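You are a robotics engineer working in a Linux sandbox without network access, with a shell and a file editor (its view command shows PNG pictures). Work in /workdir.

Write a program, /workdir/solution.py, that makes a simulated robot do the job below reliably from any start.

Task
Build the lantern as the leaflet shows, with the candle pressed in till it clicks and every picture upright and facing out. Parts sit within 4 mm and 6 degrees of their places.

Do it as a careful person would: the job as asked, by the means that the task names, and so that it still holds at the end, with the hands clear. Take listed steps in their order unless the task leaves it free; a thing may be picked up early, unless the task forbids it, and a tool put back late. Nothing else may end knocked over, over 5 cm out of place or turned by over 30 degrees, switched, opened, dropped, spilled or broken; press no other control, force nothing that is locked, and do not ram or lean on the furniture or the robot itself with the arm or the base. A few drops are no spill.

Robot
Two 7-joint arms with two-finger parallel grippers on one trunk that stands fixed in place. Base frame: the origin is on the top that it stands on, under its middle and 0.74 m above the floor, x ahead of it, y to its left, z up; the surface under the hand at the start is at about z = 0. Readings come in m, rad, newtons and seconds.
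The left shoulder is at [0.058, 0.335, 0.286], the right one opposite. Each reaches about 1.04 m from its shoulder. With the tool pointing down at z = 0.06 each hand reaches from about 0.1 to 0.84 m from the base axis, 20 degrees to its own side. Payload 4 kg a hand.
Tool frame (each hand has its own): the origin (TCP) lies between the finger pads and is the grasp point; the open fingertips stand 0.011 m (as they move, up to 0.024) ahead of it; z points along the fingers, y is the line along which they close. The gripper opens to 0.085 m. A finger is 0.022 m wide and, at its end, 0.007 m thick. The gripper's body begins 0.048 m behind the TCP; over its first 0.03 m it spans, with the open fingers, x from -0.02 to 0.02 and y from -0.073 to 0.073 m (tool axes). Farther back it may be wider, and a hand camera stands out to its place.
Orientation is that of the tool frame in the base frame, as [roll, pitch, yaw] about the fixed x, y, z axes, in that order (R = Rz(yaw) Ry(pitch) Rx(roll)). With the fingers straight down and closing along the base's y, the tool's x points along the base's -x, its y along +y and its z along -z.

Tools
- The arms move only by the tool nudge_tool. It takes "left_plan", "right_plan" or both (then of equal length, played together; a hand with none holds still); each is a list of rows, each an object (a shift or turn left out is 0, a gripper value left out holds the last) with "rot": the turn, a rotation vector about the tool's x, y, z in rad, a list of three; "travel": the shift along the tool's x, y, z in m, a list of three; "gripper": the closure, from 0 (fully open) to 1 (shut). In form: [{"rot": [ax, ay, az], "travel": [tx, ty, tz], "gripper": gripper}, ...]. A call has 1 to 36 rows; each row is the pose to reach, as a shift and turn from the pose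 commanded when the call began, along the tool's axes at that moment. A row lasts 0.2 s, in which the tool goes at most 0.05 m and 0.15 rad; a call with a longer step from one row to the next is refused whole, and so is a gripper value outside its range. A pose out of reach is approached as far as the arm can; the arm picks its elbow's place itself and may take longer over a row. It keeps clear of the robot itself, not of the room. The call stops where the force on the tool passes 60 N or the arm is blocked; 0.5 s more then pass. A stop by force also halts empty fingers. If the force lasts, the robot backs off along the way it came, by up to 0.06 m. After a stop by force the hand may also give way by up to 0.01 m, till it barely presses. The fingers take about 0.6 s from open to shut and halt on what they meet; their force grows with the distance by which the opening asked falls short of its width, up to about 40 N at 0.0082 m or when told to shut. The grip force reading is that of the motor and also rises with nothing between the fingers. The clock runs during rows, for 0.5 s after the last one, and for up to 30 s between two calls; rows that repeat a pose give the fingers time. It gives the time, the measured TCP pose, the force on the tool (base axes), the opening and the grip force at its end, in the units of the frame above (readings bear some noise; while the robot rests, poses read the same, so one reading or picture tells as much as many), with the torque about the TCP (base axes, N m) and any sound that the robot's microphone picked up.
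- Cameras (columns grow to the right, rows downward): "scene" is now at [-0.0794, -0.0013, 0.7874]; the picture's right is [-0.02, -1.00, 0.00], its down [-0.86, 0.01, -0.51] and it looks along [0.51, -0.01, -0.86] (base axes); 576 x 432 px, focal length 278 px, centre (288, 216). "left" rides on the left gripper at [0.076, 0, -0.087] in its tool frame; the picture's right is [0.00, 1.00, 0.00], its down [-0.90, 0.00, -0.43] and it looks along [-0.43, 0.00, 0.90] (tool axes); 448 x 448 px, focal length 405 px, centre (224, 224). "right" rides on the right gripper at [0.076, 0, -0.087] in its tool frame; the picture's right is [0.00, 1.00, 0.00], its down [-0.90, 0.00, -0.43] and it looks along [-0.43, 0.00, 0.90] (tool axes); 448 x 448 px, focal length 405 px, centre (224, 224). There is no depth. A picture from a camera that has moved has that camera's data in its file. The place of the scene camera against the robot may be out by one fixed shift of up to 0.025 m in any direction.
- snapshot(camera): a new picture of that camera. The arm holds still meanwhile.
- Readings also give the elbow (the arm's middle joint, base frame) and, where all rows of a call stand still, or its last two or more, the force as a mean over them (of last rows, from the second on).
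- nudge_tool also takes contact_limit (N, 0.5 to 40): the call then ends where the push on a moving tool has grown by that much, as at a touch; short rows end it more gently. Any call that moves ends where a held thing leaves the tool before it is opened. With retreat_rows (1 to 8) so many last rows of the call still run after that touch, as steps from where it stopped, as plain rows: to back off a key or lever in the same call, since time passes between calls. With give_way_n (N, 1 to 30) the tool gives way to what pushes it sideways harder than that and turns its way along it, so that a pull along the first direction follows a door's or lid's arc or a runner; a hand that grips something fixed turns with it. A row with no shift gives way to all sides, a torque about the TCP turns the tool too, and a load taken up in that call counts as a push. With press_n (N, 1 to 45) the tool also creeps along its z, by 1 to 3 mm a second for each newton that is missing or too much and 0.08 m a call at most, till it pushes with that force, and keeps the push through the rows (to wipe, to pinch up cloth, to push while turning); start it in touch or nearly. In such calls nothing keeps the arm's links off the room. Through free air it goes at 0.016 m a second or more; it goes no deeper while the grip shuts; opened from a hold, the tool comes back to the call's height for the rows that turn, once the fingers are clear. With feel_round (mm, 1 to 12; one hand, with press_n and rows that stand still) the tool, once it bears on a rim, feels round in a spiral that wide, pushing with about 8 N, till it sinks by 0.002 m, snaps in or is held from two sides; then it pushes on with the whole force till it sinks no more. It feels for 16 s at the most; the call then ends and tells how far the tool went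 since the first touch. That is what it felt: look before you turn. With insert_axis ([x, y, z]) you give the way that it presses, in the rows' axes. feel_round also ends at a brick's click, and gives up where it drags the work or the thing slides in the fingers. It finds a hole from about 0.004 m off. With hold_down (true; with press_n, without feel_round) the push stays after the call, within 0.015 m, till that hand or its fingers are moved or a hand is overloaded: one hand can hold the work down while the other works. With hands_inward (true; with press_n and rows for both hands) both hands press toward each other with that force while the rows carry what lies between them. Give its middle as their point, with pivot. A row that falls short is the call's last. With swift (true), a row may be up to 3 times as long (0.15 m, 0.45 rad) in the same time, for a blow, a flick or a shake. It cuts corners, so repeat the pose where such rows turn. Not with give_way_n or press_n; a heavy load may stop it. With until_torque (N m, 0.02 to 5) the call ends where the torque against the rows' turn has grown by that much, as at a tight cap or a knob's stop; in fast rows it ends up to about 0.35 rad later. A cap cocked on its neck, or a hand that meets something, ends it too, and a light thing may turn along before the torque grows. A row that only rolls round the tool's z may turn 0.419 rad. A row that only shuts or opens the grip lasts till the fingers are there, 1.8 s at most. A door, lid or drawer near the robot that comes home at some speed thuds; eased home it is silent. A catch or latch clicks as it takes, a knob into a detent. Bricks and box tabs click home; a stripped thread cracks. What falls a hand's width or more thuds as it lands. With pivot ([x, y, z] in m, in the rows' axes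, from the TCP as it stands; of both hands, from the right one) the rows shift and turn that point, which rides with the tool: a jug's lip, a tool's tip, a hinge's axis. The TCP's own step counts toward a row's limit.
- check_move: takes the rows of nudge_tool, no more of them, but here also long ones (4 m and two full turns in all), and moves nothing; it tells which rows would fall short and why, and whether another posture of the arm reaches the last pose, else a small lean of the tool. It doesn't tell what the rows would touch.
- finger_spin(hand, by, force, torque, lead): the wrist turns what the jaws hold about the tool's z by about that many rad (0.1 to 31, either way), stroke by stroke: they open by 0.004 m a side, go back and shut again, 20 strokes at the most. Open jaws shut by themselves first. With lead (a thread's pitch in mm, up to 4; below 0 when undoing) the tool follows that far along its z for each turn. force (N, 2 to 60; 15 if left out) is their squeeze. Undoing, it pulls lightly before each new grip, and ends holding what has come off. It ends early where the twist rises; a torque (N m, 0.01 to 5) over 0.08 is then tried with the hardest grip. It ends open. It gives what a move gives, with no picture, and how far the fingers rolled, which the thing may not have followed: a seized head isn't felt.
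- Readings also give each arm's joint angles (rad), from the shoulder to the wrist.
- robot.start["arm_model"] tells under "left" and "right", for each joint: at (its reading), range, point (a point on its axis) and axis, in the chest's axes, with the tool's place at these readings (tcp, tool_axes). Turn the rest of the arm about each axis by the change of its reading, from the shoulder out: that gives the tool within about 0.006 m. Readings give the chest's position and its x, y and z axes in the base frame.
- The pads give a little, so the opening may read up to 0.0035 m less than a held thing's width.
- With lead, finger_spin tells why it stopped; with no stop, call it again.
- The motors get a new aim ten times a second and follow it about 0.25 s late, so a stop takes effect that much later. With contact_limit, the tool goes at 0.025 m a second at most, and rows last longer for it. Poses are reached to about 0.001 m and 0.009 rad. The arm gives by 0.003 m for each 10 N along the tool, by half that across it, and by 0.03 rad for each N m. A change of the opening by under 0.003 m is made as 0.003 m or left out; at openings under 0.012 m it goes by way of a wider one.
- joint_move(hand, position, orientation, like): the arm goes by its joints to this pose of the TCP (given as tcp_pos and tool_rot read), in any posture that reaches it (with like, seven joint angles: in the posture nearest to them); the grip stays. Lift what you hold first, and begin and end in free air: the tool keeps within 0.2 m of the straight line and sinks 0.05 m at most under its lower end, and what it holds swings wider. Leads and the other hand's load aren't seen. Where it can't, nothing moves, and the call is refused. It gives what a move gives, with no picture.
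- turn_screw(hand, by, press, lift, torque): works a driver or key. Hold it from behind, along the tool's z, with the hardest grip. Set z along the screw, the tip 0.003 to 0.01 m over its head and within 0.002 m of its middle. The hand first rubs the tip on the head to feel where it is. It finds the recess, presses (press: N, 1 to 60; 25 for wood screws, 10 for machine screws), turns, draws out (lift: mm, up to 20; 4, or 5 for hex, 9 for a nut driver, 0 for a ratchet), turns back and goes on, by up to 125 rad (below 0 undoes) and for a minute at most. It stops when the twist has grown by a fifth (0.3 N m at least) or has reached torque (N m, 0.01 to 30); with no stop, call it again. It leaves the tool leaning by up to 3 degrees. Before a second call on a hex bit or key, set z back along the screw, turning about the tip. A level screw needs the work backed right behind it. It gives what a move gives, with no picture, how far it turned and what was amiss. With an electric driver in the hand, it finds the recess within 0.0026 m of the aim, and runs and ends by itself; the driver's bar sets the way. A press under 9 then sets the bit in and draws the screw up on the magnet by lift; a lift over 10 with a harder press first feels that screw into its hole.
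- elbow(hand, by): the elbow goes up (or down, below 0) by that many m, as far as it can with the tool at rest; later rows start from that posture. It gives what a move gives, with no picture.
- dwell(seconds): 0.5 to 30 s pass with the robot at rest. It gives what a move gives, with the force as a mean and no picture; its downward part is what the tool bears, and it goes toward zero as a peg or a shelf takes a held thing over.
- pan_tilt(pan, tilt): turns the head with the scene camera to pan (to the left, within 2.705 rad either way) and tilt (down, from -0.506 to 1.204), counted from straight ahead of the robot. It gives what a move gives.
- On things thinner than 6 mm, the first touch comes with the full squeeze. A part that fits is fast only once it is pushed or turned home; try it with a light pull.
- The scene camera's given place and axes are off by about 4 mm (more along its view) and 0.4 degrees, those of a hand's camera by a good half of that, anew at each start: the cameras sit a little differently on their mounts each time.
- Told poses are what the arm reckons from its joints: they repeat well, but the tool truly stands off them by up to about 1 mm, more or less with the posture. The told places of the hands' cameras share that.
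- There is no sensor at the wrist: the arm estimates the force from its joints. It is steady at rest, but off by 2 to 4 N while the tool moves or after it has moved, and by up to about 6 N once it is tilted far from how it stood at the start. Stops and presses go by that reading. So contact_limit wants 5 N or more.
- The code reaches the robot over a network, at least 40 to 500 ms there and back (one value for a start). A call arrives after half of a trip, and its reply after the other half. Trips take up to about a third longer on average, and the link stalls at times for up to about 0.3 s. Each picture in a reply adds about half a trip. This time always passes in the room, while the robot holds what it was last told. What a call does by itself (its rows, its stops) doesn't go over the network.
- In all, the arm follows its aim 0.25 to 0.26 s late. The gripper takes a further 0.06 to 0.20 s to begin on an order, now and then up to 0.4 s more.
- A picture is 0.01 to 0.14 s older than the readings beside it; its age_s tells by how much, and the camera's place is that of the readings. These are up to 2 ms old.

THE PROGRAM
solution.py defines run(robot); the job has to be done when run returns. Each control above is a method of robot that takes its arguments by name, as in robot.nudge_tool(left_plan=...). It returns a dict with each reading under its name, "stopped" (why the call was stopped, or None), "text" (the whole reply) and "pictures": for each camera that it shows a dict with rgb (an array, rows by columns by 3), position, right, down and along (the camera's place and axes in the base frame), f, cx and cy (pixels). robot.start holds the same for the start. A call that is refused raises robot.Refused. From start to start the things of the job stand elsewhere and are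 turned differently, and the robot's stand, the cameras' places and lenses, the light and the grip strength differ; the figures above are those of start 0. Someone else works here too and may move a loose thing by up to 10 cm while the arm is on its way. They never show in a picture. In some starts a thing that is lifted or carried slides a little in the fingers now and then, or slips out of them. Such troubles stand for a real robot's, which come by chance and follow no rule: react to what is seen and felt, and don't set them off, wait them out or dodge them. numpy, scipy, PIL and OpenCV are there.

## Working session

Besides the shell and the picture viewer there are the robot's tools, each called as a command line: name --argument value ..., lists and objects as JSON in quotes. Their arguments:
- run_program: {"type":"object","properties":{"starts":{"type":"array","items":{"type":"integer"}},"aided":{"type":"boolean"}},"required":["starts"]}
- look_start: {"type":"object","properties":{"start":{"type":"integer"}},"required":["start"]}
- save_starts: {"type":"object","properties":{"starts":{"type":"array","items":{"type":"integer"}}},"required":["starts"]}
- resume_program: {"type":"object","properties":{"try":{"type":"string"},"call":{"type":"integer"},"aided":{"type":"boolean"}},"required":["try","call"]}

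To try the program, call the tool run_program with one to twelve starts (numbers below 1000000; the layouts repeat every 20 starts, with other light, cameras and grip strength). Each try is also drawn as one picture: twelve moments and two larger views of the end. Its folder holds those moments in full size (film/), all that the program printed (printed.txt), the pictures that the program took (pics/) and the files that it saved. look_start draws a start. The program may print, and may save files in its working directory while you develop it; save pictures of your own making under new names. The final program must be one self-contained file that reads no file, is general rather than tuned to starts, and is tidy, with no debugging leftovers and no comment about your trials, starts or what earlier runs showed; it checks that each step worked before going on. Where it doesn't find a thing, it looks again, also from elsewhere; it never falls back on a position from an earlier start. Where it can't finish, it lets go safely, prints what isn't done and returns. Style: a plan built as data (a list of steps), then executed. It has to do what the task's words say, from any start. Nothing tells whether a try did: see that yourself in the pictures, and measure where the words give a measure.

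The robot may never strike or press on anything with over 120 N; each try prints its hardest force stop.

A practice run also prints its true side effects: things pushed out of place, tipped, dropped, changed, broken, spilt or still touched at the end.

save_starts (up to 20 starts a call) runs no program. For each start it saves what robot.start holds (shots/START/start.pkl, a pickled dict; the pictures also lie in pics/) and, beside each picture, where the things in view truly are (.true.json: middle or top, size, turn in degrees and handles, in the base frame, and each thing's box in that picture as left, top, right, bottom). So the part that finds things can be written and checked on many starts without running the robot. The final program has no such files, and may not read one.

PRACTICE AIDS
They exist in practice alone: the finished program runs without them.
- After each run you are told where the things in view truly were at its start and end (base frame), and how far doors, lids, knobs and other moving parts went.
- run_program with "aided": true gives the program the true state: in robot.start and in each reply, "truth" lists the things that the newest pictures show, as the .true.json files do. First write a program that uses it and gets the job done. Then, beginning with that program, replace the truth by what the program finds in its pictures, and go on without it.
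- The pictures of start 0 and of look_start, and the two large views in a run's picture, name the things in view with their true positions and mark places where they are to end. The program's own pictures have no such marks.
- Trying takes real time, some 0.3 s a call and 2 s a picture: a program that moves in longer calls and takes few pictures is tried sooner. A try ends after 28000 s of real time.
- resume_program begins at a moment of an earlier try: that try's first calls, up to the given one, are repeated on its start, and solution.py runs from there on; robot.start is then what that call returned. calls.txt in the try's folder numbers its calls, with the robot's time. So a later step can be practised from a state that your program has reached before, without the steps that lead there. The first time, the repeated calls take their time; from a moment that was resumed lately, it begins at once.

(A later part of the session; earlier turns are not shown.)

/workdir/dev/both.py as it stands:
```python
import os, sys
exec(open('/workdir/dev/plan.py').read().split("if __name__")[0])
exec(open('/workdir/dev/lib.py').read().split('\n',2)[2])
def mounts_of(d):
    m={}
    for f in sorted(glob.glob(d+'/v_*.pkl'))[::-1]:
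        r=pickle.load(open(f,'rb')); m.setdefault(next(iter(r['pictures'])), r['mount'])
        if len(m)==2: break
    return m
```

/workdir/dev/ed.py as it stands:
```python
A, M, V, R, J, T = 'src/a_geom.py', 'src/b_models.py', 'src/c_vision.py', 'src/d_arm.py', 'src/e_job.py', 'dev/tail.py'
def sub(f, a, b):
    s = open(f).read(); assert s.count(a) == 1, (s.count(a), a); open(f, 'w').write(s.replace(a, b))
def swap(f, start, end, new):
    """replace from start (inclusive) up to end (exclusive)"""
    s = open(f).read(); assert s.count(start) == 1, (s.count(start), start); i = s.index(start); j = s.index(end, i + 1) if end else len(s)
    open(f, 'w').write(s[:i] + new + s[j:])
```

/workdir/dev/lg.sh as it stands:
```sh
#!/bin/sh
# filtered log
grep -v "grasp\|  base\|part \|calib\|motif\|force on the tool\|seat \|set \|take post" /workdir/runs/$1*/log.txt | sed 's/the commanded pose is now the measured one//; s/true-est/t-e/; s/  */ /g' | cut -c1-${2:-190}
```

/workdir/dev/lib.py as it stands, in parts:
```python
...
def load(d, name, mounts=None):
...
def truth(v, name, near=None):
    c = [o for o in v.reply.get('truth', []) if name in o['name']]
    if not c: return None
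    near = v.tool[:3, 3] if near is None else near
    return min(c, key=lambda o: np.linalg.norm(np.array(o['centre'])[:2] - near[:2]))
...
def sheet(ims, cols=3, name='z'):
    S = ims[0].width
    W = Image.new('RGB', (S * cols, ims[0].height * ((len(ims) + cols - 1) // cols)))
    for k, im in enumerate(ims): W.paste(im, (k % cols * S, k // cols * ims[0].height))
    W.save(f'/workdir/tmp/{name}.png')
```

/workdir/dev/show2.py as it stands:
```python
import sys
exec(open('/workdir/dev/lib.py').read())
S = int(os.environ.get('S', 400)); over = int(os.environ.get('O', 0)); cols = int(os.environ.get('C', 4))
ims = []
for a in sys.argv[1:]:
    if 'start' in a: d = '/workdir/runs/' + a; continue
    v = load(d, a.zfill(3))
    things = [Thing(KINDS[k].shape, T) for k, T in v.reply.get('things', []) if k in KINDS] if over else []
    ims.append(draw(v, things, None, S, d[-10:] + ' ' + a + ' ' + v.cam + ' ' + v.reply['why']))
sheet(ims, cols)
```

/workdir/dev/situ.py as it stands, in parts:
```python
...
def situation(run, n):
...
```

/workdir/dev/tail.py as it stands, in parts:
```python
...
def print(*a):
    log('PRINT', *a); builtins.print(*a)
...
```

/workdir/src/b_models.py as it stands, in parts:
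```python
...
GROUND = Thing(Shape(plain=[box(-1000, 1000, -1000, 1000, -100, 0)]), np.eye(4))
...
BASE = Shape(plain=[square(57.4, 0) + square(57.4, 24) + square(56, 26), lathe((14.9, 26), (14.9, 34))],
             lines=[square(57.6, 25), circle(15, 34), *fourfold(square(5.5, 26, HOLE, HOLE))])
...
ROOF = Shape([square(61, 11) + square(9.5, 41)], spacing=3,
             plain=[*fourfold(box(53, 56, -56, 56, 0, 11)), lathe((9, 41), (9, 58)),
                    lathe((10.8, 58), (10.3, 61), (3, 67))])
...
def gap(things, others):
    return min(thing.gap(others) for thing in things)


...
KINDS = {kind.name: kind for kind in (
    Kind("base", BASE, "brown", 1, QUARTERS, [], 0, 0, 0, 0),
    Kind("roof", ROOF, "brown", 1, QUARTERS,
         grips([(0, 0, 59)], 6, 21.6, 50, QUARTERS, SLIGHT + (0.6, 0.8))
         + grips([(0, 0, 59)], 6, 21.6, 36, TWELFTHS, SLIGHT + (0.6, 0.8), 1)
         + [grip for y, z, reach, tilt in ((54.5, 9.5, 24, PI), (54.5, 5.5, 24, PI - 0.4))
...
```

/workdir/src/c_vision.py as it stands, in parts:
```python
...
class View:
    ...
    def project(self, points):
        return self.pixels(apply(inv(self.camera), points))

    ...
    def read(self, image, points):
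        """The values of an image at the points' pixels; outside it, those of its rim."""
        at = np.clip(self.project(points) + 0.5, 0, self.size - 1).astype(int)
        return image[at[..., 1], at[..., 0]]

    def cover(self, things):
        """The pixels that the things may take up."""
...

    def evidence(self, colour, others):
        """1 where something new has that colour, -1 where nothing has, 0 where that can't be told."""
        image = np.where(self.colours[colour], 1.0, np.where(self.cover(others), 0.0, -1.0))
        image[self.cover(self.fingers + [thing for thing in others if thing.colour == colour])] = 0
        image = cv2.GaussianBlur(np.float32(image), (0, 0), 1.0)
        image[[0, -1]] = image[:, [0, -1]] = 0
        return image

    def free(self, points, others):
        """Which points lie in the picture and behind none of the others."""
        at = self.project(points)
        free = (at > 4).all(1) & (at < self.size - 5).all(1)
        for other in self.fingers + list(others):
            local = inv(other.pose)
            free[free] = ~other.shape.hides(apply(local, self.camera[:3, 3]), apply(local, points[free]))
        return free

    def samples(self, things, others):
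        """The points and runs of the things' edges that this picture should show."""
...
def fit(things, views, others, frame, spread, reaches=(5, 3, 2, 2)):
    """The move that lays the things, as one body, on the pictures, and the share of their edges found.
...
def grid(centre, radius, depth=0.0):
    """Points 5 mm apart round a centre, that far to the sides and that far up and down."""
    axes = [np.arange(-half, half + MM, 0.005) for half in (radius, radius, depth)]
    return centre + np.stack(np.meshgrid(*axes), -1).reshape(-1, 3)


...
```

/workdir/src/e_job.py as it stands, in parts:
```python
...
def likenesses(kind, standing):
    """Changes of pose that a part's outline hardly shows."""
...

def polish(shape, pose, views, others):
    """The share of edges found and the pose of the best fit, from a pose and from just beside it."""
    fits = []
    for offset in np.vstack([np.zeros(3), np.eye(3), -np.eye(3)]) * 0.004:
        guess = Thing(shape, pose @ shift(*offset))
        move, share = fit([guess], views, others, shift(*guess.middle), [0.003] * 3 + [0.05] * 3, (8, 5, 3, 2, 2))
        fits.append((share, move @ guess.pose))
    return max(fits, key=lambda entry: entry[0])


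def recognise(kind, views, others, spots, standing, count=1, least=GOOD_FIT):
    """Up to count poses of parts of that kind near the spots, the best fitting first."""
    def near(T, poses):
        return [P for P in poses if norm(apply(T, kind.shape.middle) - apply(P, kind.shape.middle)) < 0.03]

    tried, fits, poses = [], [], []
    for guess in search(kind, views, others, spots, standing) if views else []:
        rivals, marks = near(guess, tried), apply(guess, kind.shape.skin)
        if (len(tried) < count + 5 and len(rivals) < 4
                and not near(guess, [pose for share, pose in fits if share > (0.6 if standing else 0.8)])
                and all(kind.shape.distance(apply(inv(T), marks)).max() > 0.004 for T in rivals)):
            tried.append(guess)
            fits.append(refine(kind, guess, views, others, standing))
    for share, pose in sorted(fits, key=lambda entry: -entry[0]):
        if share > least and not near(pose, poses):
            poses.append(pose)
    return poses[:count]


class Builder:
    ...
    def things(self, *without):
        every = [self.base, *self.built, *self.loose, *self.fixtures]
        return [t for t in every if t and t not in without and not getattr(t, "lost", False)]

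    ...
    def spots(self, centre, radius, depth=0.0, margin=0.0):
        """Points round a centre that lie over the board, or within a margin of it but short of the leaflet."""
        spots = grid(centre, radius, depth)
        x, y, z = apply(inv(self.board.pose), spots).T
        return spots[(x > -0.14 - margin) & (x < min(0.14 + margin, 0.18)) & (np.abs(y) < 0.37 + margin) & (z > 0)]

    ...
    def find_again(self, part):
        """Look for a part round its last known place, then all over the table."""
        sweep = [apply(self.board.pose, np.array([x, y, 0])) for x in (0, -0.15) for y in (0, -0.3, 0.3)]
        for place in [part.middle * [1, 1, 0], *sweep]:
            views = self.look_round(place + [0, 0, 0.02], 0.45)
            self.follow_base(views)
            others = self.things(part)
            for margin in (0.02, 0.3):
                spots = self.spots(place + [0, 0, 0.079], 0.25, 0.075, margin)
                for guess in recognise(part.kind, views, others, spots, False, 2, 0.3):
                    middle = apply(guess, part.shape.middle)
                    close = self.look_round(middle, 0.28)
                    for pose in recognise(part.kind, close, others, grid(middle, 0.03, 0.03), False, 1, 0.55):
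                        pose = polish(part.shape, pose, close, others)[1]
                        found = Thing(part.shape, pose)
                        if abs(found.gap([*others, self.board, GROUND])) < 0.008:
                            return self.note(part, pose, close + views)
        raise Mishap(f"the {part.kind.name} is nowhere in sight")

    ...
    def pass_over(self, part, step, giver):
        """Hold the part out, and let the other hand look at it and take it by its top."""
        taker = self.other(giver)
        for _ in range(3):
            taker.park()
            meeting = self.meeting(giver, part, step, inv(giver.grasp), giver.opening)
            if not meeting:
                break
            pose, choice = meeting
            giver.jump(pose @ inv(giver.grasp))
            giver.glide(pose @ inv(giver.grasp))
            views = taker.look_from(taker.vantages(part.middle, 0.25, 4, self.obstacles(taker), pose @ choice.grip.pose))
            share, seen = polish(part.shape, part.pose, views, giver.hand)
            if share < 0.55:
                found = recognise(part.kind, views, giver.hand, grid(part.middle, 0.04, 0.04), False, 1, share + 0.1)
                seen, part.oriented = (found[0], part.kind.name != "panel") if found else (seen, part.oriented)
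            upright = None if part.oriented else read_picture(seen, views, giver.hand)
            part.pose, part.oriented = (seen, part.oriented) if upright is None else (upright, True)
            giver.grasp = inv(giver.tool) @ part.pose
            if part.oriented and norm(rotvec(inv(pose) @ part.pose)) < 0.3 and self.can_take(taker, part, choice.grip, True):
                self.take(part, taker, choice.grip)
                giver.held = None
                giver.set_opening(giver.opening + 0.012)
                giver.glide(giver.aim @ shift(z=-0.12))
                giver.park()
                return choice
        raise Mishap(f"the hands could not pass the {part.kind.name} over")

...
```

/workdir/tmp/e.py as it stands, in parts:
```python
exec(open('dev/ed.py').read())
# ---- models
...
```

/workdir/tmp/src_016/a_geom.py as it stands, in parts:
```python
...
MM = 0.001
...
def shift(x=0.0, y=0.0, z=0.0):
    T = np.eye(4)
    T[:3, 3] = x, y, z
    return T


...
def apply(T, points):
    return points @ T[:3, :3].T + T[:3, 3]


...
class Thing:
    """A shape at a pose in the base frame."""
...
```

```bash
cd /workdir; for s in 21 23 26; do echo == $s; sh dev/lg.sh 018_start$s 170 | grep -v "STEP\|framed"; done; grep "take\|set " runs/018_start26/log.txt | cut -c1-200; tail -1 runs/018_start22/log.txt
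```

```text
== 21
 124.7 board [345.4 9.2 -1.6] r[-0.002 -0. 0.001]
 162.2 take candle left 017 [0.78, 0.78] head -3.14 lean 0.0 glean 0.0 w 0.038 20.7 [260.4 150.1 9.2] r[-0.003 0.001 0. ] | t-e [-0.4 -0.2 -0.2] tilt 0 yaw -90.0
 171.8 nudge_tool None ['heard: snap']
 198.3 DROP post row 9 at [294. -32.9 197.7] 0.0
 198.3 PRINT front right post: the post slipped out of the left hand.
 751.4 PRINT front right post: the post is nowhere in sight.
1131.7 Traceback (most recent call last):
 File "solution.py", line 1535, in run
 try: _run(robot)
 ~~~~^^^^^^^
 File "solution.py", line 1440, in run
 builder.perform(undone[0])
 ~~~~~~~~~~~~~~~^^^^^^^^^^^
 File "solution.py", line 1573, in perform
 _perform(self, step)
 ~~~~~~~~^^^^^^^^^^^^
 File "solution.py", line 1418, in perform
 if self.persist(step.name, lambda: self.place(part, step)):
 ~~~~~~~~~~~~^^^^^^^^^^^^^^^^^^^^^^^^^^^^^^^^^^^^^^^^^^^
 File "solution.py", line 1426, in persist
 if action():
 ~~~~~~^^
 File "solution.py", line 1418, in <lambda>
 if self.persist(step.name, lambda: self.place(part, step)):
 ~~~~~~~~~~^^^^^^^^^^^^
 File "solution.py", line 1404, in place
 self.find_again(part)
 ~~~~~~~~~~~~~~~^^^^^^
 File "solution.py", line 1504, in g
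 r = f(self, *a, **k)
 File "solution.py", line 1010, in find_again
 views = self.look_round(place + [0, 0, 0.02], 0.45)
 File "solution.py", line 911, in look_round
 return arm.look_from(poses)
 ~~~~~~~~~~~~~^^^^^^^
 File "solution.py", line 754, in look_from
 self.glide(T, step=0.04)
 ~~~~~~~~~~^^^^^^^^^^^^^^
 File "solution.py", line 1566, in glide
 return _glide(self, goal, step)
 File "solution.py", line 673, in glide
 stopped = self.send(poses[i:i + 18])
 File "solution.py", line 661, in send
 stopped = self.link.call("nudge_tool", **{self.name + "_plan": rows}, **options)["stopped"]
 ~~~~~~~~~~~~~~^^^^^^^^^^^^^^^^^^^^^^^^^^^^^^^^^^^^^^^^^^^^^^^^^^^^^^^^
 File "solution.py", line 1577, in call2
 if time.time() - _S.get('tstep', _S['t0']) > 1100: raise TimeoutError('step too long')
 ^^^^^^^^^^^^^^^^^^^^^^^^^^^^^^^^^^^
TimeoutError: step too long

1131.7 real 1316
== 23
 138.0 board [ 346.1 -140.4 -1.2] r[-0. -0.001 0.002]
 184.6 take candle left 017 [0.76, 0.75] head 1.57 lean 0.0 glean 0.0 w 0.038 22.6 [260.5 -0.2 8.9] r[ 0.001 0.002 -0.002] | t-e [-0.6 0.2 0.1] tilt 0 yaw -90.0
 197.1 nudge_tool None ['heard: snap']
 267.6 DROP post row 0 at [283.4 100.5 197.7] 0.0
 267.6 PRINT back right post: the post slipped out of the left hand.
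 323.8 polish 034 3 0.83 [0. 0.2 8. ] r[ 0.004 -0.001 -0.001]
 323.8 found post 034 0.83 [275.8 121.6 22.1] r[ 0.003 -1.108 -2.939] up [-0. 0.66 0.75] x [-1. -0. -0.] True | t-e [-0.8 -0. 0.6] tilt 41 yaw -90.0 78
 323.8 choose left cost 0.66 [-0. 9.4 62.9] r[ 1.861 1.861 -0.605] w 0.016 2
 483.9 take panel right 050 [0.79, 0.79] head -1.57 lean 0.03 glean 0.0 w 0.0027 18.2 [ 396.2 -299.9 8.2] r[0.047 0.007 3.139] | t-e [-0.5 -0.3 -0.2] tilt 2 yaw -90.0
 562.9 take panel right 060 [0.78, 0.78] head -1.56 lean 0.25 glean 0.25 w 0.0027 18.4 [ 266.4 -298.4 8.3] r[-0.046 -0.005 -3.139] | t-e [-0.7 -1.7 -0.2] tilt 2 yaw -90.0
 602.8 take panel right 066 [0.69, 0.69] head 1.57 lean 0.04 glean 0.0 w 0.0027 18.2 [ 396.3 -425.8 8.4] r[-0.052 -0.005 -3.14 ] | t-e [-0.8 0.7 -0.4] tilt 2 yaw -90.0
 667.9 take panel right 076 [0.69, 0.69] head 1.57 lean 0.03 glean 0.0 w 0.0027 18.3 [ 266.4 -425.6 8.3] r[-0.049 0.002 -3.141] | t-e [-0.8 0.7 -0.3] tilt 2 yaw -90.0
 725.1 take roof left 082 [0.78, 0.78] head 3.14 lean 0.0 glean 0.0 w 0.0216 22.8 [415.5 20.1 8.1] r[0.001 0.001 1.57 ] | t-e [-0.5 -0.1 0.4] tilt 0 yaw -90.0
 745.4 PRINT The lantern is built.
 750.0 real 859
== 26
 122.3 board [344.8 -89.7 -1.7] r[ 0. -0.001 -0.001]
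 166.2 take candle left 017 [0.69, 0.69] head 1.57 lean 0.0 glean 0.0 w 0.038 34.5 [260.2 50.3 9.3] r[ 0.001 0.002 -0. ] | t-e [-0.2 -0.3 -0.3] tilt 0 yaw -90.0
 202.5 DROP post row 0 at [278.2 119.2 157.8] 0.0
 202.5 PRINT front right post: the post slipped out of the left hand.
 256.5 polish 029 3 0.73 [-2.2 2.7 -0.1] r[-0.009 -0.002 0.322]
 256.5 found post 029 0.77 [283.7 149.5 15.3] r[-0.261 2.101 -2.111] up [ 0.23 -0.97 0. ] x [-0.97 -0.23 0.02] True | t-e [-0. -0.2 0.5] tilt 90 yaw 106.0 77
 256.5 choose left pass cost 0.66 [ 0. -16. 50.] r[-1.209 -1.209 -1.209] w 0.016 0
 312.1 polish 034 4 0.78 [0.4 0.2 0.6] r[-0.03 0.002 0.005]
 426.2 DROP post row 9 at [290. -2. 148.5] 0.0
 426.2 PRINT front left post: the post slipped out of the left hand.
 481.5 polish 052 3 0.78 [-0. 0.1 -0. ] r[0.001 0. 0.003]
 481.5 found post 052 0.79 [287.7 22.3 7.8] r[ 0.002 -0.002 1.973] up [ 0. -0. 1.] x [-0.39 0.92 0. ] True | t-e [ 0.2 -0.2 0.5] tilt 0 yaw -157.0 77
 571.6 PRINT back panel: the panel is not where it was.
 617.2 polish 069 3 0.9 [0. 0. 0.] r[0. 0. 0.]
 617.2 found panel 069 0.9 [ 394.7 -250.1 8.1] r[-0.005 0.002 3.138] up [-0. 0. 1.] x [-1. 0. -0.] True | t-e [ 0.4 0. -0.1] tilt 0 yaw -90.0 53
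 636.5 take panel right 070 [0.86, 0.86] head 1.57 lean 0.0 glean 0.0 w 0.0029 30.1 [ 394.4 -250.6 8.2] r[-0.002 0.003 3.141] | t-e [ 0.6 0.5 -0.2] tilt 0 yaw -90.0
 701.2 take panel right 080 [0.48, 0.47] head -1.57 lean 0.03 glean 0.0 w 0.0029 29.2 [ 264.7 -250.2 7.9] r[-0.051 -0.001 -3.13 ] | t-e [-1.1 0.2 0.1] tilt 0 yaw -90.0
 730.4 PRINT right panel: the panel is not where it was.
 784.4 polish 092 3 0.89 [-0. -0. 0.] r[-0. 0. -0.]
 784.4 found panel 092 0.89 [ 394.8 -374.8 7.6] r[ 0.002 -0.001 3.139] up [ 0. -0. 1.] x [-1. 0. 0.] True | t-e [ 0.2 -0.1 0.4] tilt 0 yaw -90.0 64
 815.4 take panel right 093 [0.88, 0.88] head -1.58 lean 0.0 glean 0.0 w 0.0029 29.9 [ 394.7 -374.8 7.8] r[-0.001 -0.002 3.138] | t-e [ 0.3 -0.1 0.2] tilt 0 yaw -90.0
 862.8 PRINT front panel: the panel is not where it was.
 910.0 polish 109 3 0.81 [0. 0. 0.] r[ 0.002 0. -0. ]
 910.0 found panel 109 0.81 [ 264.4 -375. 7.8] r[0.007 0.002 3.136] up [0. 0. 1.] x [-1. 0.01 0. ] True | t-e [ 0.5 -0. 0.2] tilt 0 yaw -90.0 55
 941.0 take panel right 110 [0.94, 0.94] head -1.57 lean 0.25 glean 0.25 w 0.0029 29.5 [ 264.3 -375. 7.8] r[0.007 0.002 3.138] | t-e [ 0.5 -0. 0.2] tilt 0 yaw -90.0
 984.1 take roof left 116 [0.74, 0.74] head 3.14 lean 0.01 glean 0.0 w 0.0216 35.0 [415.7 70.5 8.5] r[ 0.001 -0. 1.574] | t-e [-0.7 -0.5 0. ] tilt 0 yaw -90.0
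1002.2 PRINT The lantern is built.
1006.3 real 1185
 166.2 take candle left 017 [0.69, 0.69] head 1.57 lean 0.0 glean 0.0 w 0.038 34.5 [260.2  50.3   9.3] r[ 0.001  0.002 -0.   ] | true-est [-0.2 -0.3 -0.3] tilt 0 yaw -90.0
 177.1 set candle head 2.36 off [-0.4  0.4  0.4] F [-0.8, -0.8, 1.1]
 194.8 take post left 022 [0.83, 0.83] head -3.14 lean 0.0 glean 0.0 w 0.0161 35.0 [275.1 175.4   7.7] r[ 0.002  0.002 -3.14 ] | true-est [-0.1 -0.4  0.6] tilt 0 yaw -90.0
 288.1 take post left 030 [0.78, 0.78] head 1.8 lean 0.01 glean 1.57 w 0.0161 35.2 [283.9 149.4  15.9] r[-0.262  2.099 -2.111] | true-est [-0.3 -0.2 -0.1] tilt 90 yaw 106.0
 328.4 take post right 035 [0.86, 0.86] head 3.14 lean 0.81 glean 0.0 w 0.0161 34.0 [379.9  74.9 172.7] r[-0.008 -1.243  2.884] | true-est [0.3 0.1 0.5] tilt 47 yaw 90.0
 345.6 set post head 3.14 off [0.3 0.1 0.1] F [-0.4, -0.3, 2.4]
 376.1 take post left 040 [0.86, 0.86] head 3.14 lean 0.0 glean 0.0 w 0.0161 34.7 [395.  175.4   7.8] r[ 0.002 -0.    -1.571] | true-est [ 0.1 -0.3  0.5] tilt 0 yaw -90.0
 393.4 set post head 0.01 off [ 0.1  0.2 -0.5] F [-2.7, 1.6, 10.4]
 416.2 take post left 045 [0.82, 0.82] head -3.13 lean 0.0 glean 0.0 w 0.0161 34.8 [275.  250.4   7.6] r[ 0.    -0.001 -3.137] | true-est [-0.  -0.4  0.7] tilt 0 yaw -90.0
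 510.7 take post left 053 [0.82, 0.82] head 1.97 lean 0.0 glean 0.0 w 0.0161 35.3 [288.   21.9   7.7] r[-0.001 -0.001  1.972] | true-est [0.1 0.1 0.6] tilt 0 yaw -157.0
 521.5 set post head 1.57 off [ 0.1  0.2 -0.5] F [-2.1, -0.7, 1.4]
 539.4 take post left 058 [0.86, 0.86] head -3.14 lean 0.0 glean 0.0 w 0.0161 35.2 [395.  250.4   7.8] r[ 0.001  0.001 -1.568] | true-est [ 0.  -0.3  0.5] tilt 0 yaw -90.0
 554.0 set post head 1.57 off [0.3 0.3 0.6] F [-2.5, -0.6, 2.2]
 636.5 take panel right 070 [0.86, 0.86] head 1.57 lean 0.0 glean 0.0 w 0.0029 30.1 [ 394.4 -250.6    8.2] r[-0.002  0.003  3.141] | true-est [ 0.6  0.5 -0.2] tilt 0 yaw -90.0
 654.5 set panel head -1.57 off [-0.1 -0.1 19.9] F [-0.6, -1.4, 1.2]
 701.2 take panel right 080 [0.48, 0.47] head -1.57 lean 0.03 glean 0.0 w 0.0029 29.2 [ 264.7 -250.2    7.9] r[-0.051 -0.001 -3.13 ] | true-est [-1.1  0.2  0.1] tilt 0 yaw -90.0
 715.8 set panel head -3.14 off [ 0.  -0.3 19.5] F [-0.5, -0.8, 0.3]
 815.4 take panel right 093 [0.88, 0.88] head -1.58 lean 0.0 glean 0.0 w 0.0029 29.9 [ 394.7 -374.8    7.8] r[-0.001 -0.002  3.138] | true-est [ 0.3 -0.1  0.2] tilt 0 yaw -90.0
 830.2 set panel head -0.01 off [ 0.3  0.1 19.6] F [0.4, -0.6, 0.5]
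 941.0 take panel right 110 [0.94, 0.94] head -1.57 lean 0.25 glean 0.25 w 0.0029 29.5 [ 264.3 -375.     7.8] r[0.007 0.002 3.138] | true-est [ 0.5 -0.   0.2] tilt 0 yaw -90.0
 956.4 set panel head -1.57 off [ 0.   0.3 19.5] F [-0.2, -0.1, 1.4]
 984.1 take roof left 116 [0.74, 0.74] head 3.14 lean 0.01 glean 0.0 w 0.0216 35.0 [415.7  70.5   8.5] r[ 0.001 -0.     1.574] | true-est [-0.7 -0.5  0. ] tilt 0 yaw -90.0
 997.2 set roof head 1.56 off [-0.3 -0.6  0.3] F [-1.6, 0.2, 1.1]
 550.1 real 720
```

```bash
cd /workdir; grep -n "" runs/018_start21/log.txt | sed -n 18,45p | cut -c1-170; S=360 C=4 O=0 python dev/show2.py 018_start21 024 025 026 027 028 029 030 031 032 033 034 035
```

```text
18: 124.7 STEP candle
19: 162.2 take candle left 017 [0.78, 0.78] head -3.14 lean 0.0 glean 0.0 w 0.038 20.7 [260.4 150.1   9.2] r[-0.003  0.001  0.   ] | true-est [-0.4 -0.2 -0.2] tilt 0 yaw 
20: 164.3    grasp 018 0.67 foot [-0.7  0.2 28.3] d [-0.6  0.2 -0. ] [-2.   1.2  0.4] | true-est [0.4 0.1 0. ] tilt 0 yaw -90.0
21: 166.7    grasp 019 0.79 foot [ 0.1 -0.6 28.1] d [ 0.7 -0.7 -0.2] [ 0.2 -0.1  0.6] | true-est [-0.3 -0.6  0.3] tilt 0 yaw -135.0
22: 166.7    base 019 [0.78] [0.8 0.4] 0.0014 | true-est [-1.3  0.2  0. ] tilt 0 yaw -90.0
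23: 167.9    grasp 020 0.79 foot [-0.1 -0.3 28.4] d [-0.2  0.3  0.3] [-0.3 -0.7  0.2] | true-est [-0.8  0.1  0.2] tilt 0 yaw -135.0
24: 167.9    base 020 [0.78] [-0.3 -0.1] 0.0014 | true-est [-1.   0.3  0. ] tilt 0 yaw -90.0
25: 171.8     nudge_tool None ['heard: snap']
26: 171.8 set candle head 2.36 off [ 0.1 -0.3 -3.2] F [-4.2, 2.7, 22.4]
27: 176.8    base 021 [0.82] [ 0.1 -0.3] 0.0014 | true-est [-1.1  0.6  0. ] tilt 0 yaw -90.0
28: 176.8 seat candle 021 [0.7, 0.71, 0.69] 1.7 | true-est [-1.   0.6  3.2] tilt 0 yaw -135.0
29: 176.8 STEP front right post
30: 188.3 take post left 022 [0.86, 0.86] head 3.14 lean 0.0 glean 0.0 w 0.016 20.5 [395.2 274.6   8.1] r[-0.    -0.005 -1.573] | true-est [-0.1  0.2  0.2] tilt 0 yaw -90
31: 192.8    grasp 023 0.66 foot [ 0.1  0.2 94. ] d [-0.   0.2  0.2] [-1.8  1.9 -2.9] | true-est [ 0.3 -0.1  0. ] tilt 0 yaw -90.0
32: 198.3 DROP post row 9 at [294.  -32.9 197.7] 0.0
33: 198.3 PRINT front right post: the post slipped out of the left hand.
34: 220.8    base 027 [0.75] [-0.6 -0. ] 0.0012 | true-est [-0.5  0.6  0. ] tilt 0 yaw -90.0
35: 220.8 seat post 027 [0.11, 0.12, 0.11] None | true-est [ 10.   35.1 -69.4] tilt 1 yaw -94.0
36: 220.8    base 027 [0.75] [-0. -0.] 0.0013 | true-est [-0.5  0.6  0. ] tilt 0 yaw -90.0
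37: 220.8 seat post 027 [0.11, 0.12, 0.11] None | true-est [ 10.   35.1 -69.4] tilt 1 yaw -94.0
38: 238.8    base 030 [0.79] [ 0.  -0.5] 0.0015 | true-est [-0.5  1.2  0. ] tilt 0 yaw -90.0
39: 314.9    base 036 [0.73] [-0.2  0.1] 0.0007 | true-est [-0.3  1.1  0. ] tilt 0 yaw -90.0
40: 427.9    base 045 [0.88] [-0.7  1.1] 0.0044 | true-est [ 0.4 -0.   0. ] tilt 0 yaw -90.0
41: 518.8    base 054 [0.83] [ 1.6 -1.8] 0.009 
42: 599.6    base 063 [0.78] [-0.4  0.8] 0.0014 | true-est [-0.7  0.9  0. ] tilt 0 yaw -90.0
43: 673.2    base 069 [0.0] [0. 0.] 0.0014 | true-est [-0.7  0.9  0. ] tilt 0 yaw -90.0
44: 723.4    base 072 [0.82] [ 0.6 -1.6] -0.0013 
45: 751.4 PRINT front right post: the post is nowhere in sight.
```

View /workdir/tmp/z.png

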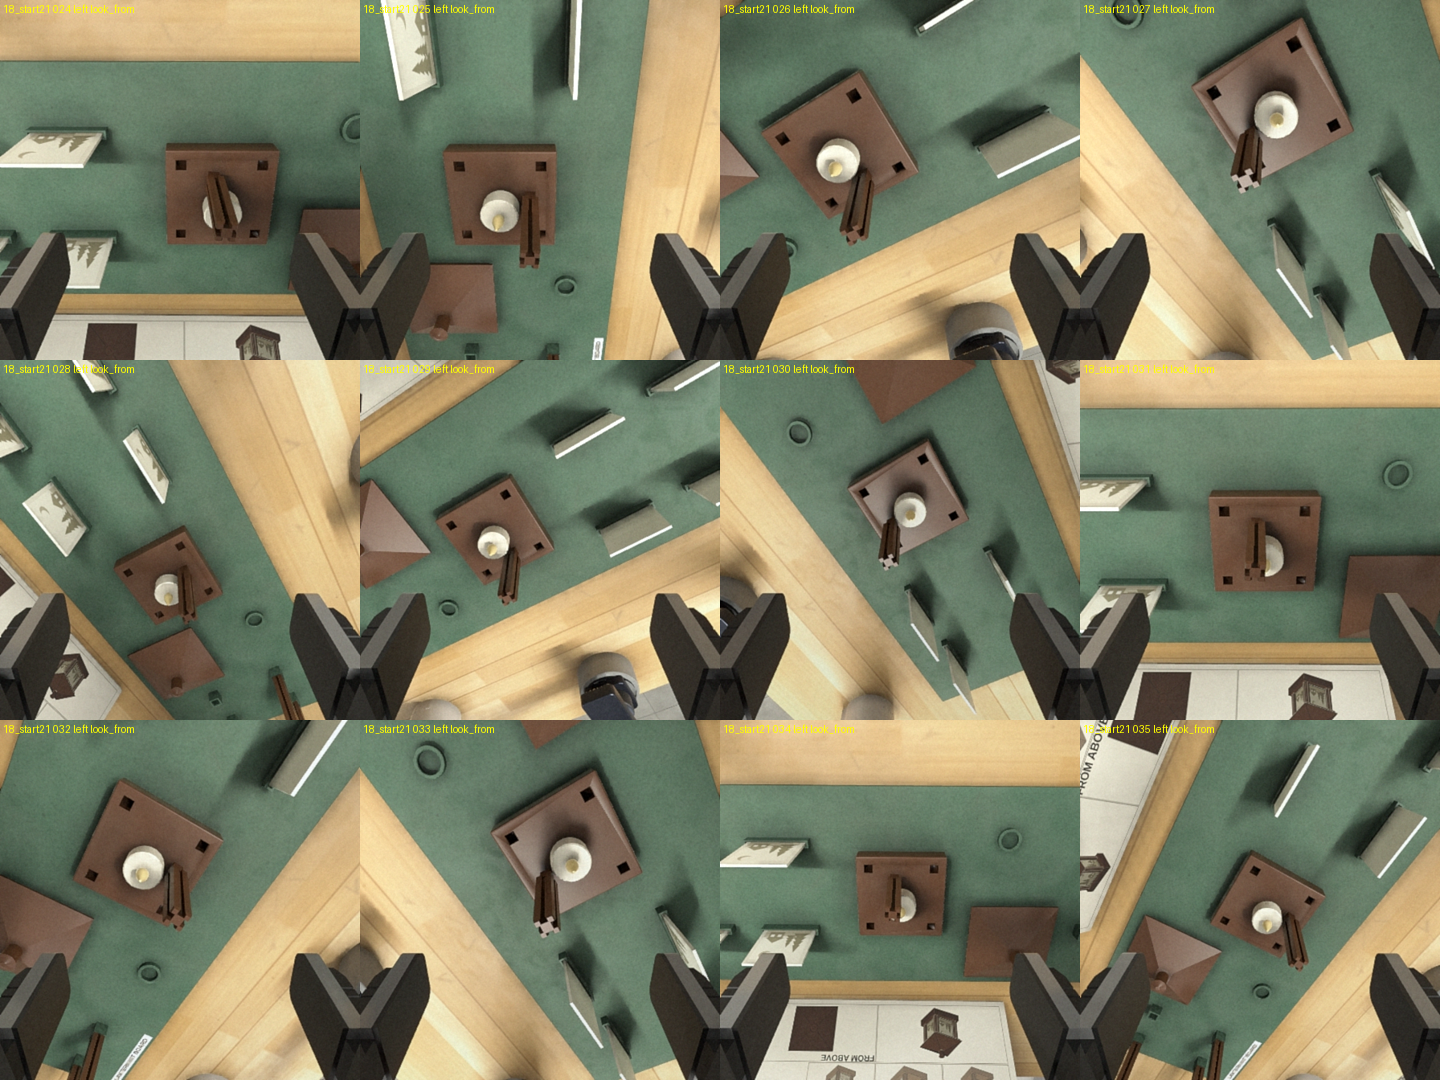

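```bash
cd /workdir; python - <<'EOF'
exec(open('dev/ed.py').read())
swap(V, '    def evidence(self, colour, others):', '    def free(self', '''    def stray_edges(self, things, others):
        """The pixels close to edges that these things do not account for."""
        contrast = cv2.morphologyEx(self.light, cv2.MORPH_GRADIENT, np.ones((5, 5), np.uint8))
        known = np.zeros(self.light.shape, np.uint8)
        columns, rows = np.int32(self.project(self.samples(things, others)[0]).round()).T
        known[rows, columns] = 1
        return (contrast > 0.25) & (cv2.dilate(known, np.ones((9, 9), np.uint8)) == 0)

    def evidence(self, colour, others):
        """1 where something new has that colour, -1 where nothing has, 0 where that can't be told."""
        alike = [thing for thing in others if thing.colour == colour]
        image = np.where(self.colours[colour], 1.0, np.where(self.cover(others), 0.0, -1.0))
        image[self.cover(alike)] = 0
        smooth = [thing for thing in alike if thing.shape in (BASE, ROOF)]
        if smooth:
            image[self.cover(smooth) & self.stray_edges(smooth, others) & self.colours[colour]] = 1
        image[self.cover(self.fingers + [thing for thing in alike if thing not in smooth])] = 0
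        image = cv2.GaussianBlur(np.float32(image), (0, 0), 1.0)
        image[[0, -1]] = image[:, [0, -1]] = 0
        return image

''')
EOF
cat > dev/refind.py <<'EOF'
exec(open('/workdir/dev/both.py').read())
exec(open('/workdir/dev/situ.py').read().split('\n', 2)[2].split("if __name__")[0])
def refind(run, kind, far, close, place, show_=False):
    d = '/workdir/runs/' + run; K = KINDS[kind]
    b, L = situation(run, f'{far[0]:03d}'); views = [load(d, f'{n:03d}') for n in far]; cl = [load(d, f'{n:03d}') for n in close]
    others = b.things(); t = time.time(); place = np.array(place) * MM
    G = recognise(K, views, others, b.spots(place + [0, 0, 0.079], 0.25, 0.075, 0.02), False, 2, 0.3)
    print(run, 'far', [(np.round(apply(g, K.shape.middle) * 1000), np.round(g[:3, 2], 2)) for g in G], round(time.time() - t))
    for g in G:
        for pose in recognise(K, cl, others, grid(apply(g, K.shape.middle), 0.03, 0.03), False, 1, 0.3):
            s, pose = polish(K.shape, pose, cl, others); m = apply(pose, K.shape.middle)
            print('  close', round(s, 2), np.round(m * 1000), np.round(pose[:3, 2], 2), truth(cl[0], kind, m)['centre'], round(Thing(K.shape, pose).gap(others + [b.board, GROUND]), 4))
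    if show_: sheet([Image.fromarray(np.uint8(127 + 127 * v.evidence(K.colour, others))).convert('RGB') for v in views + cl], 3)
if __name__ == '__main__':
    refind('018_start21', 'post', (28, 29, 30), (31, 32, 33), (294, -33, 0), True)
EOF
python dev/refind.py
```

```text
Traceback (most recent call last):
  File "/workdir/dev/refind.py", line 15, in <module>
    refind('018_start21', 'post', (28, 29, 30), (31, 32, 33), (294, -33, 0), True)
    ~~~~~~^^^^^^^^^^^^^^^^^^^^^^^^^^^^^^^^^^^^^^^^^^^^^^^^^^^^^^^^^^^^^^^^^^^^^^^^
  File "/workdir/dev/refind.py", line 5, in refind
    b, L = situation(run, f'{far[0]:03d}'); views = [load(d, f'{n:03d}') for n in far]; cl = [load(d, f'{n:03d}') for n in close]
           ~~~~~~~~~^^^^^^^^^^^^^^^^^^^^^^
  File "<string>", line 6, in situation
NameError: name 're' is not defined. Did you mean: 'r'? Or did you forget to import 're'?
```

View /workdir/tmp/z.png

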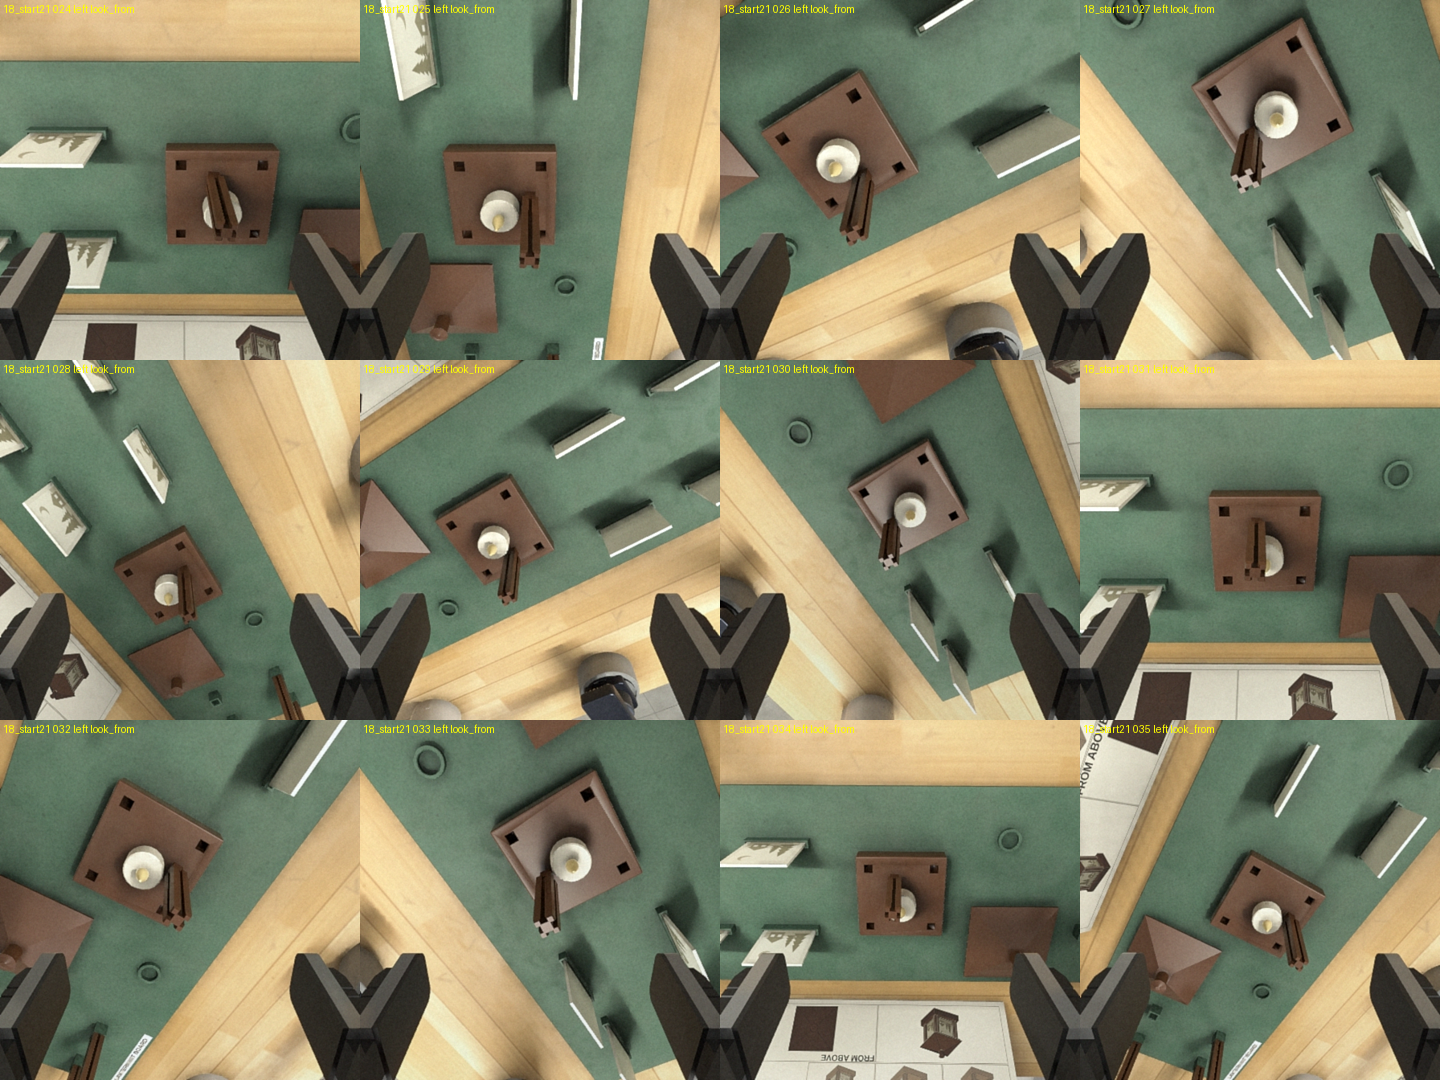

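```bash
cd /workdir; sed -i '1i import re' dev/refind.py; sed -i "s/sheet(\[Image.fromarray(np.uint8(127 + 127 \* v.evidence(K.colour, others))).convert('RGB')/sheet([Image.fromarray(np.uint8(127 + 127 * v.evidence(K.colour, others))).convert('RGB').resize((300, 300))/" dev/refind.py; python dev/refind.py
```

```text
018_start21 far [(array([307.,   5.,  88.]), array([-0.05, -0.01,  1.  ])), (array([310.,   4.,  52.]), array([ 0.03, -0.01,  1.  ]))] 15
  close 0.42 [312.   2.  74.] [-0.03 -0.    1.  ] [0.304, 0.002, 0.088] -0.0129
  close 0.53 [304.   1.  92.] [ 0.03 -0.01 -1.  ] [0.304, 0.002, 0.088] 0.0029
```

View /workdir/tmp/z.png

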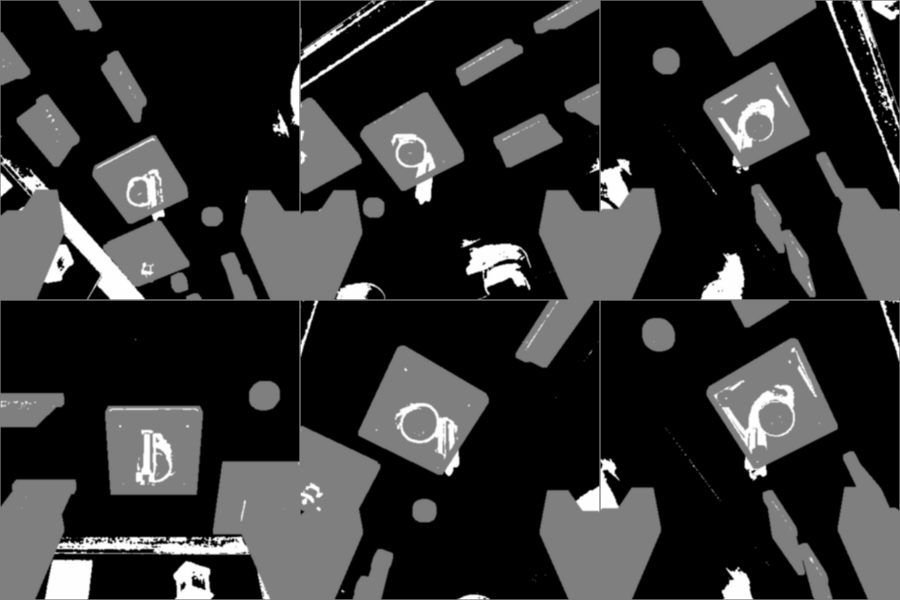

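```bash
cd /workdir; python - <<'EOF'
exec(open('dev/ed.py').read())
sub(V, '''    def stray_edges(self, things, others):
        """The pixels close to edges that these things do not account for."""''', '''    def stray_edges(self, things):
        """The pixels close to edges that the things do not account for."""''')
sub(V, "self.samples(things, others)[0]).round()", "self.samples(things, [])[0]).round()")
sub(V, "self.stray_edges(smooth, others)", "self.stray_edges(others)")
swap(J, 'def polish(', 'def recognise(', '''def polish(kind, pose, views, others):
    """The share of edges found and the pose of a part, after trying nearby and alike poses till none fits better."""
    def settle(guess):
        part = Thing(kind.shape, guess)
        move, share = fit([part], views, others, shift(*part.middle), [0.003] * 3 + [0.05] * 3, (6, 4, 3, 2, 2))
        return share, move @ guess

    changes = [shift(*size * way) for size in (0.004, -0.004) for way in np.eye(3)]
    changes += [shift(z=0.012), shift(z=-0.012), *likenesses(kind, False)[1:]]
    best, last = settle(pose), -1.0
    while best[0] > last + 0.01:
        last = best[0]
        best = max([best] + [settle(best[1] @ change) for change in changes], key=lambda entry: entry[0])
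    return best


''')
sub(J, '''                    for pose in recognise(part.kind, close, others, grid(middle, 0.03, 0.03), False, 1, 0.55):
                        pose = polish(part.shape, pose, close, others)[1]
                        found = Thing(part.shape, pose)
                        if abs(found.gap([*others, self.board, GROUND])) < 0.008:
''', '''                    for pose in recognise(part.kind, close, others, grid(middle, 0.03, 0.03), False, 1, 0.2) + [guess]:
                        share, pose = polish(part.kind, pose, close, others)
                        if share > 0.55 and abs(Thing(part.shape, pose).gap([*others, self.board, GROUND])) < 0.008:
''')
sub(J, "polish(part.shape, part.pose, views, giver.hand)", "polish(part.kind, part.pose, views, giver.hand)")
sub('dev/refind.py', "polish(K.shape,", "polish(K,")
sub('dev/refind.py', "False, 1, 0.3):", "False, 1, 0.2) + [g]:")
sub('dev/refind.py', "round(Thing(K.shape, pose).gap(others + [b.board, GROUND]), 4))", "round(Thing(K.shape, pose).gap(others + [b.board, GROUND]), 4), round(time.time() - t))")
EOF
python dev/refind.py
```

```text
018_start21 far [(array([304.,   1., 105.]), array([ 0.03,  0.  , -1.  ])), (array([306.,   3.,  66.]), array([0.04, 0.12, 0.99]))] 16
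  close 0.76 [304.   1.  88.] [-0.02  0.    1.  ] [0.304, 0.002, 0.088] 0.0004 30
  close 0.57 [303.   1. 108.] [ 0.03 -0.   -1.  ] [0.304, 0.002, 0.088] 0.0033 35
  close 0.44 [302.   1.  66.] [ 0.09 -0.    1.  ] [0.304, 0.002, 0.088] -0.0127 54
  close 0.45 [307.   7.  82.] [-0.02 -0.    1.  ] [0.304, 0.002, 0.088] -0.0054 66
```

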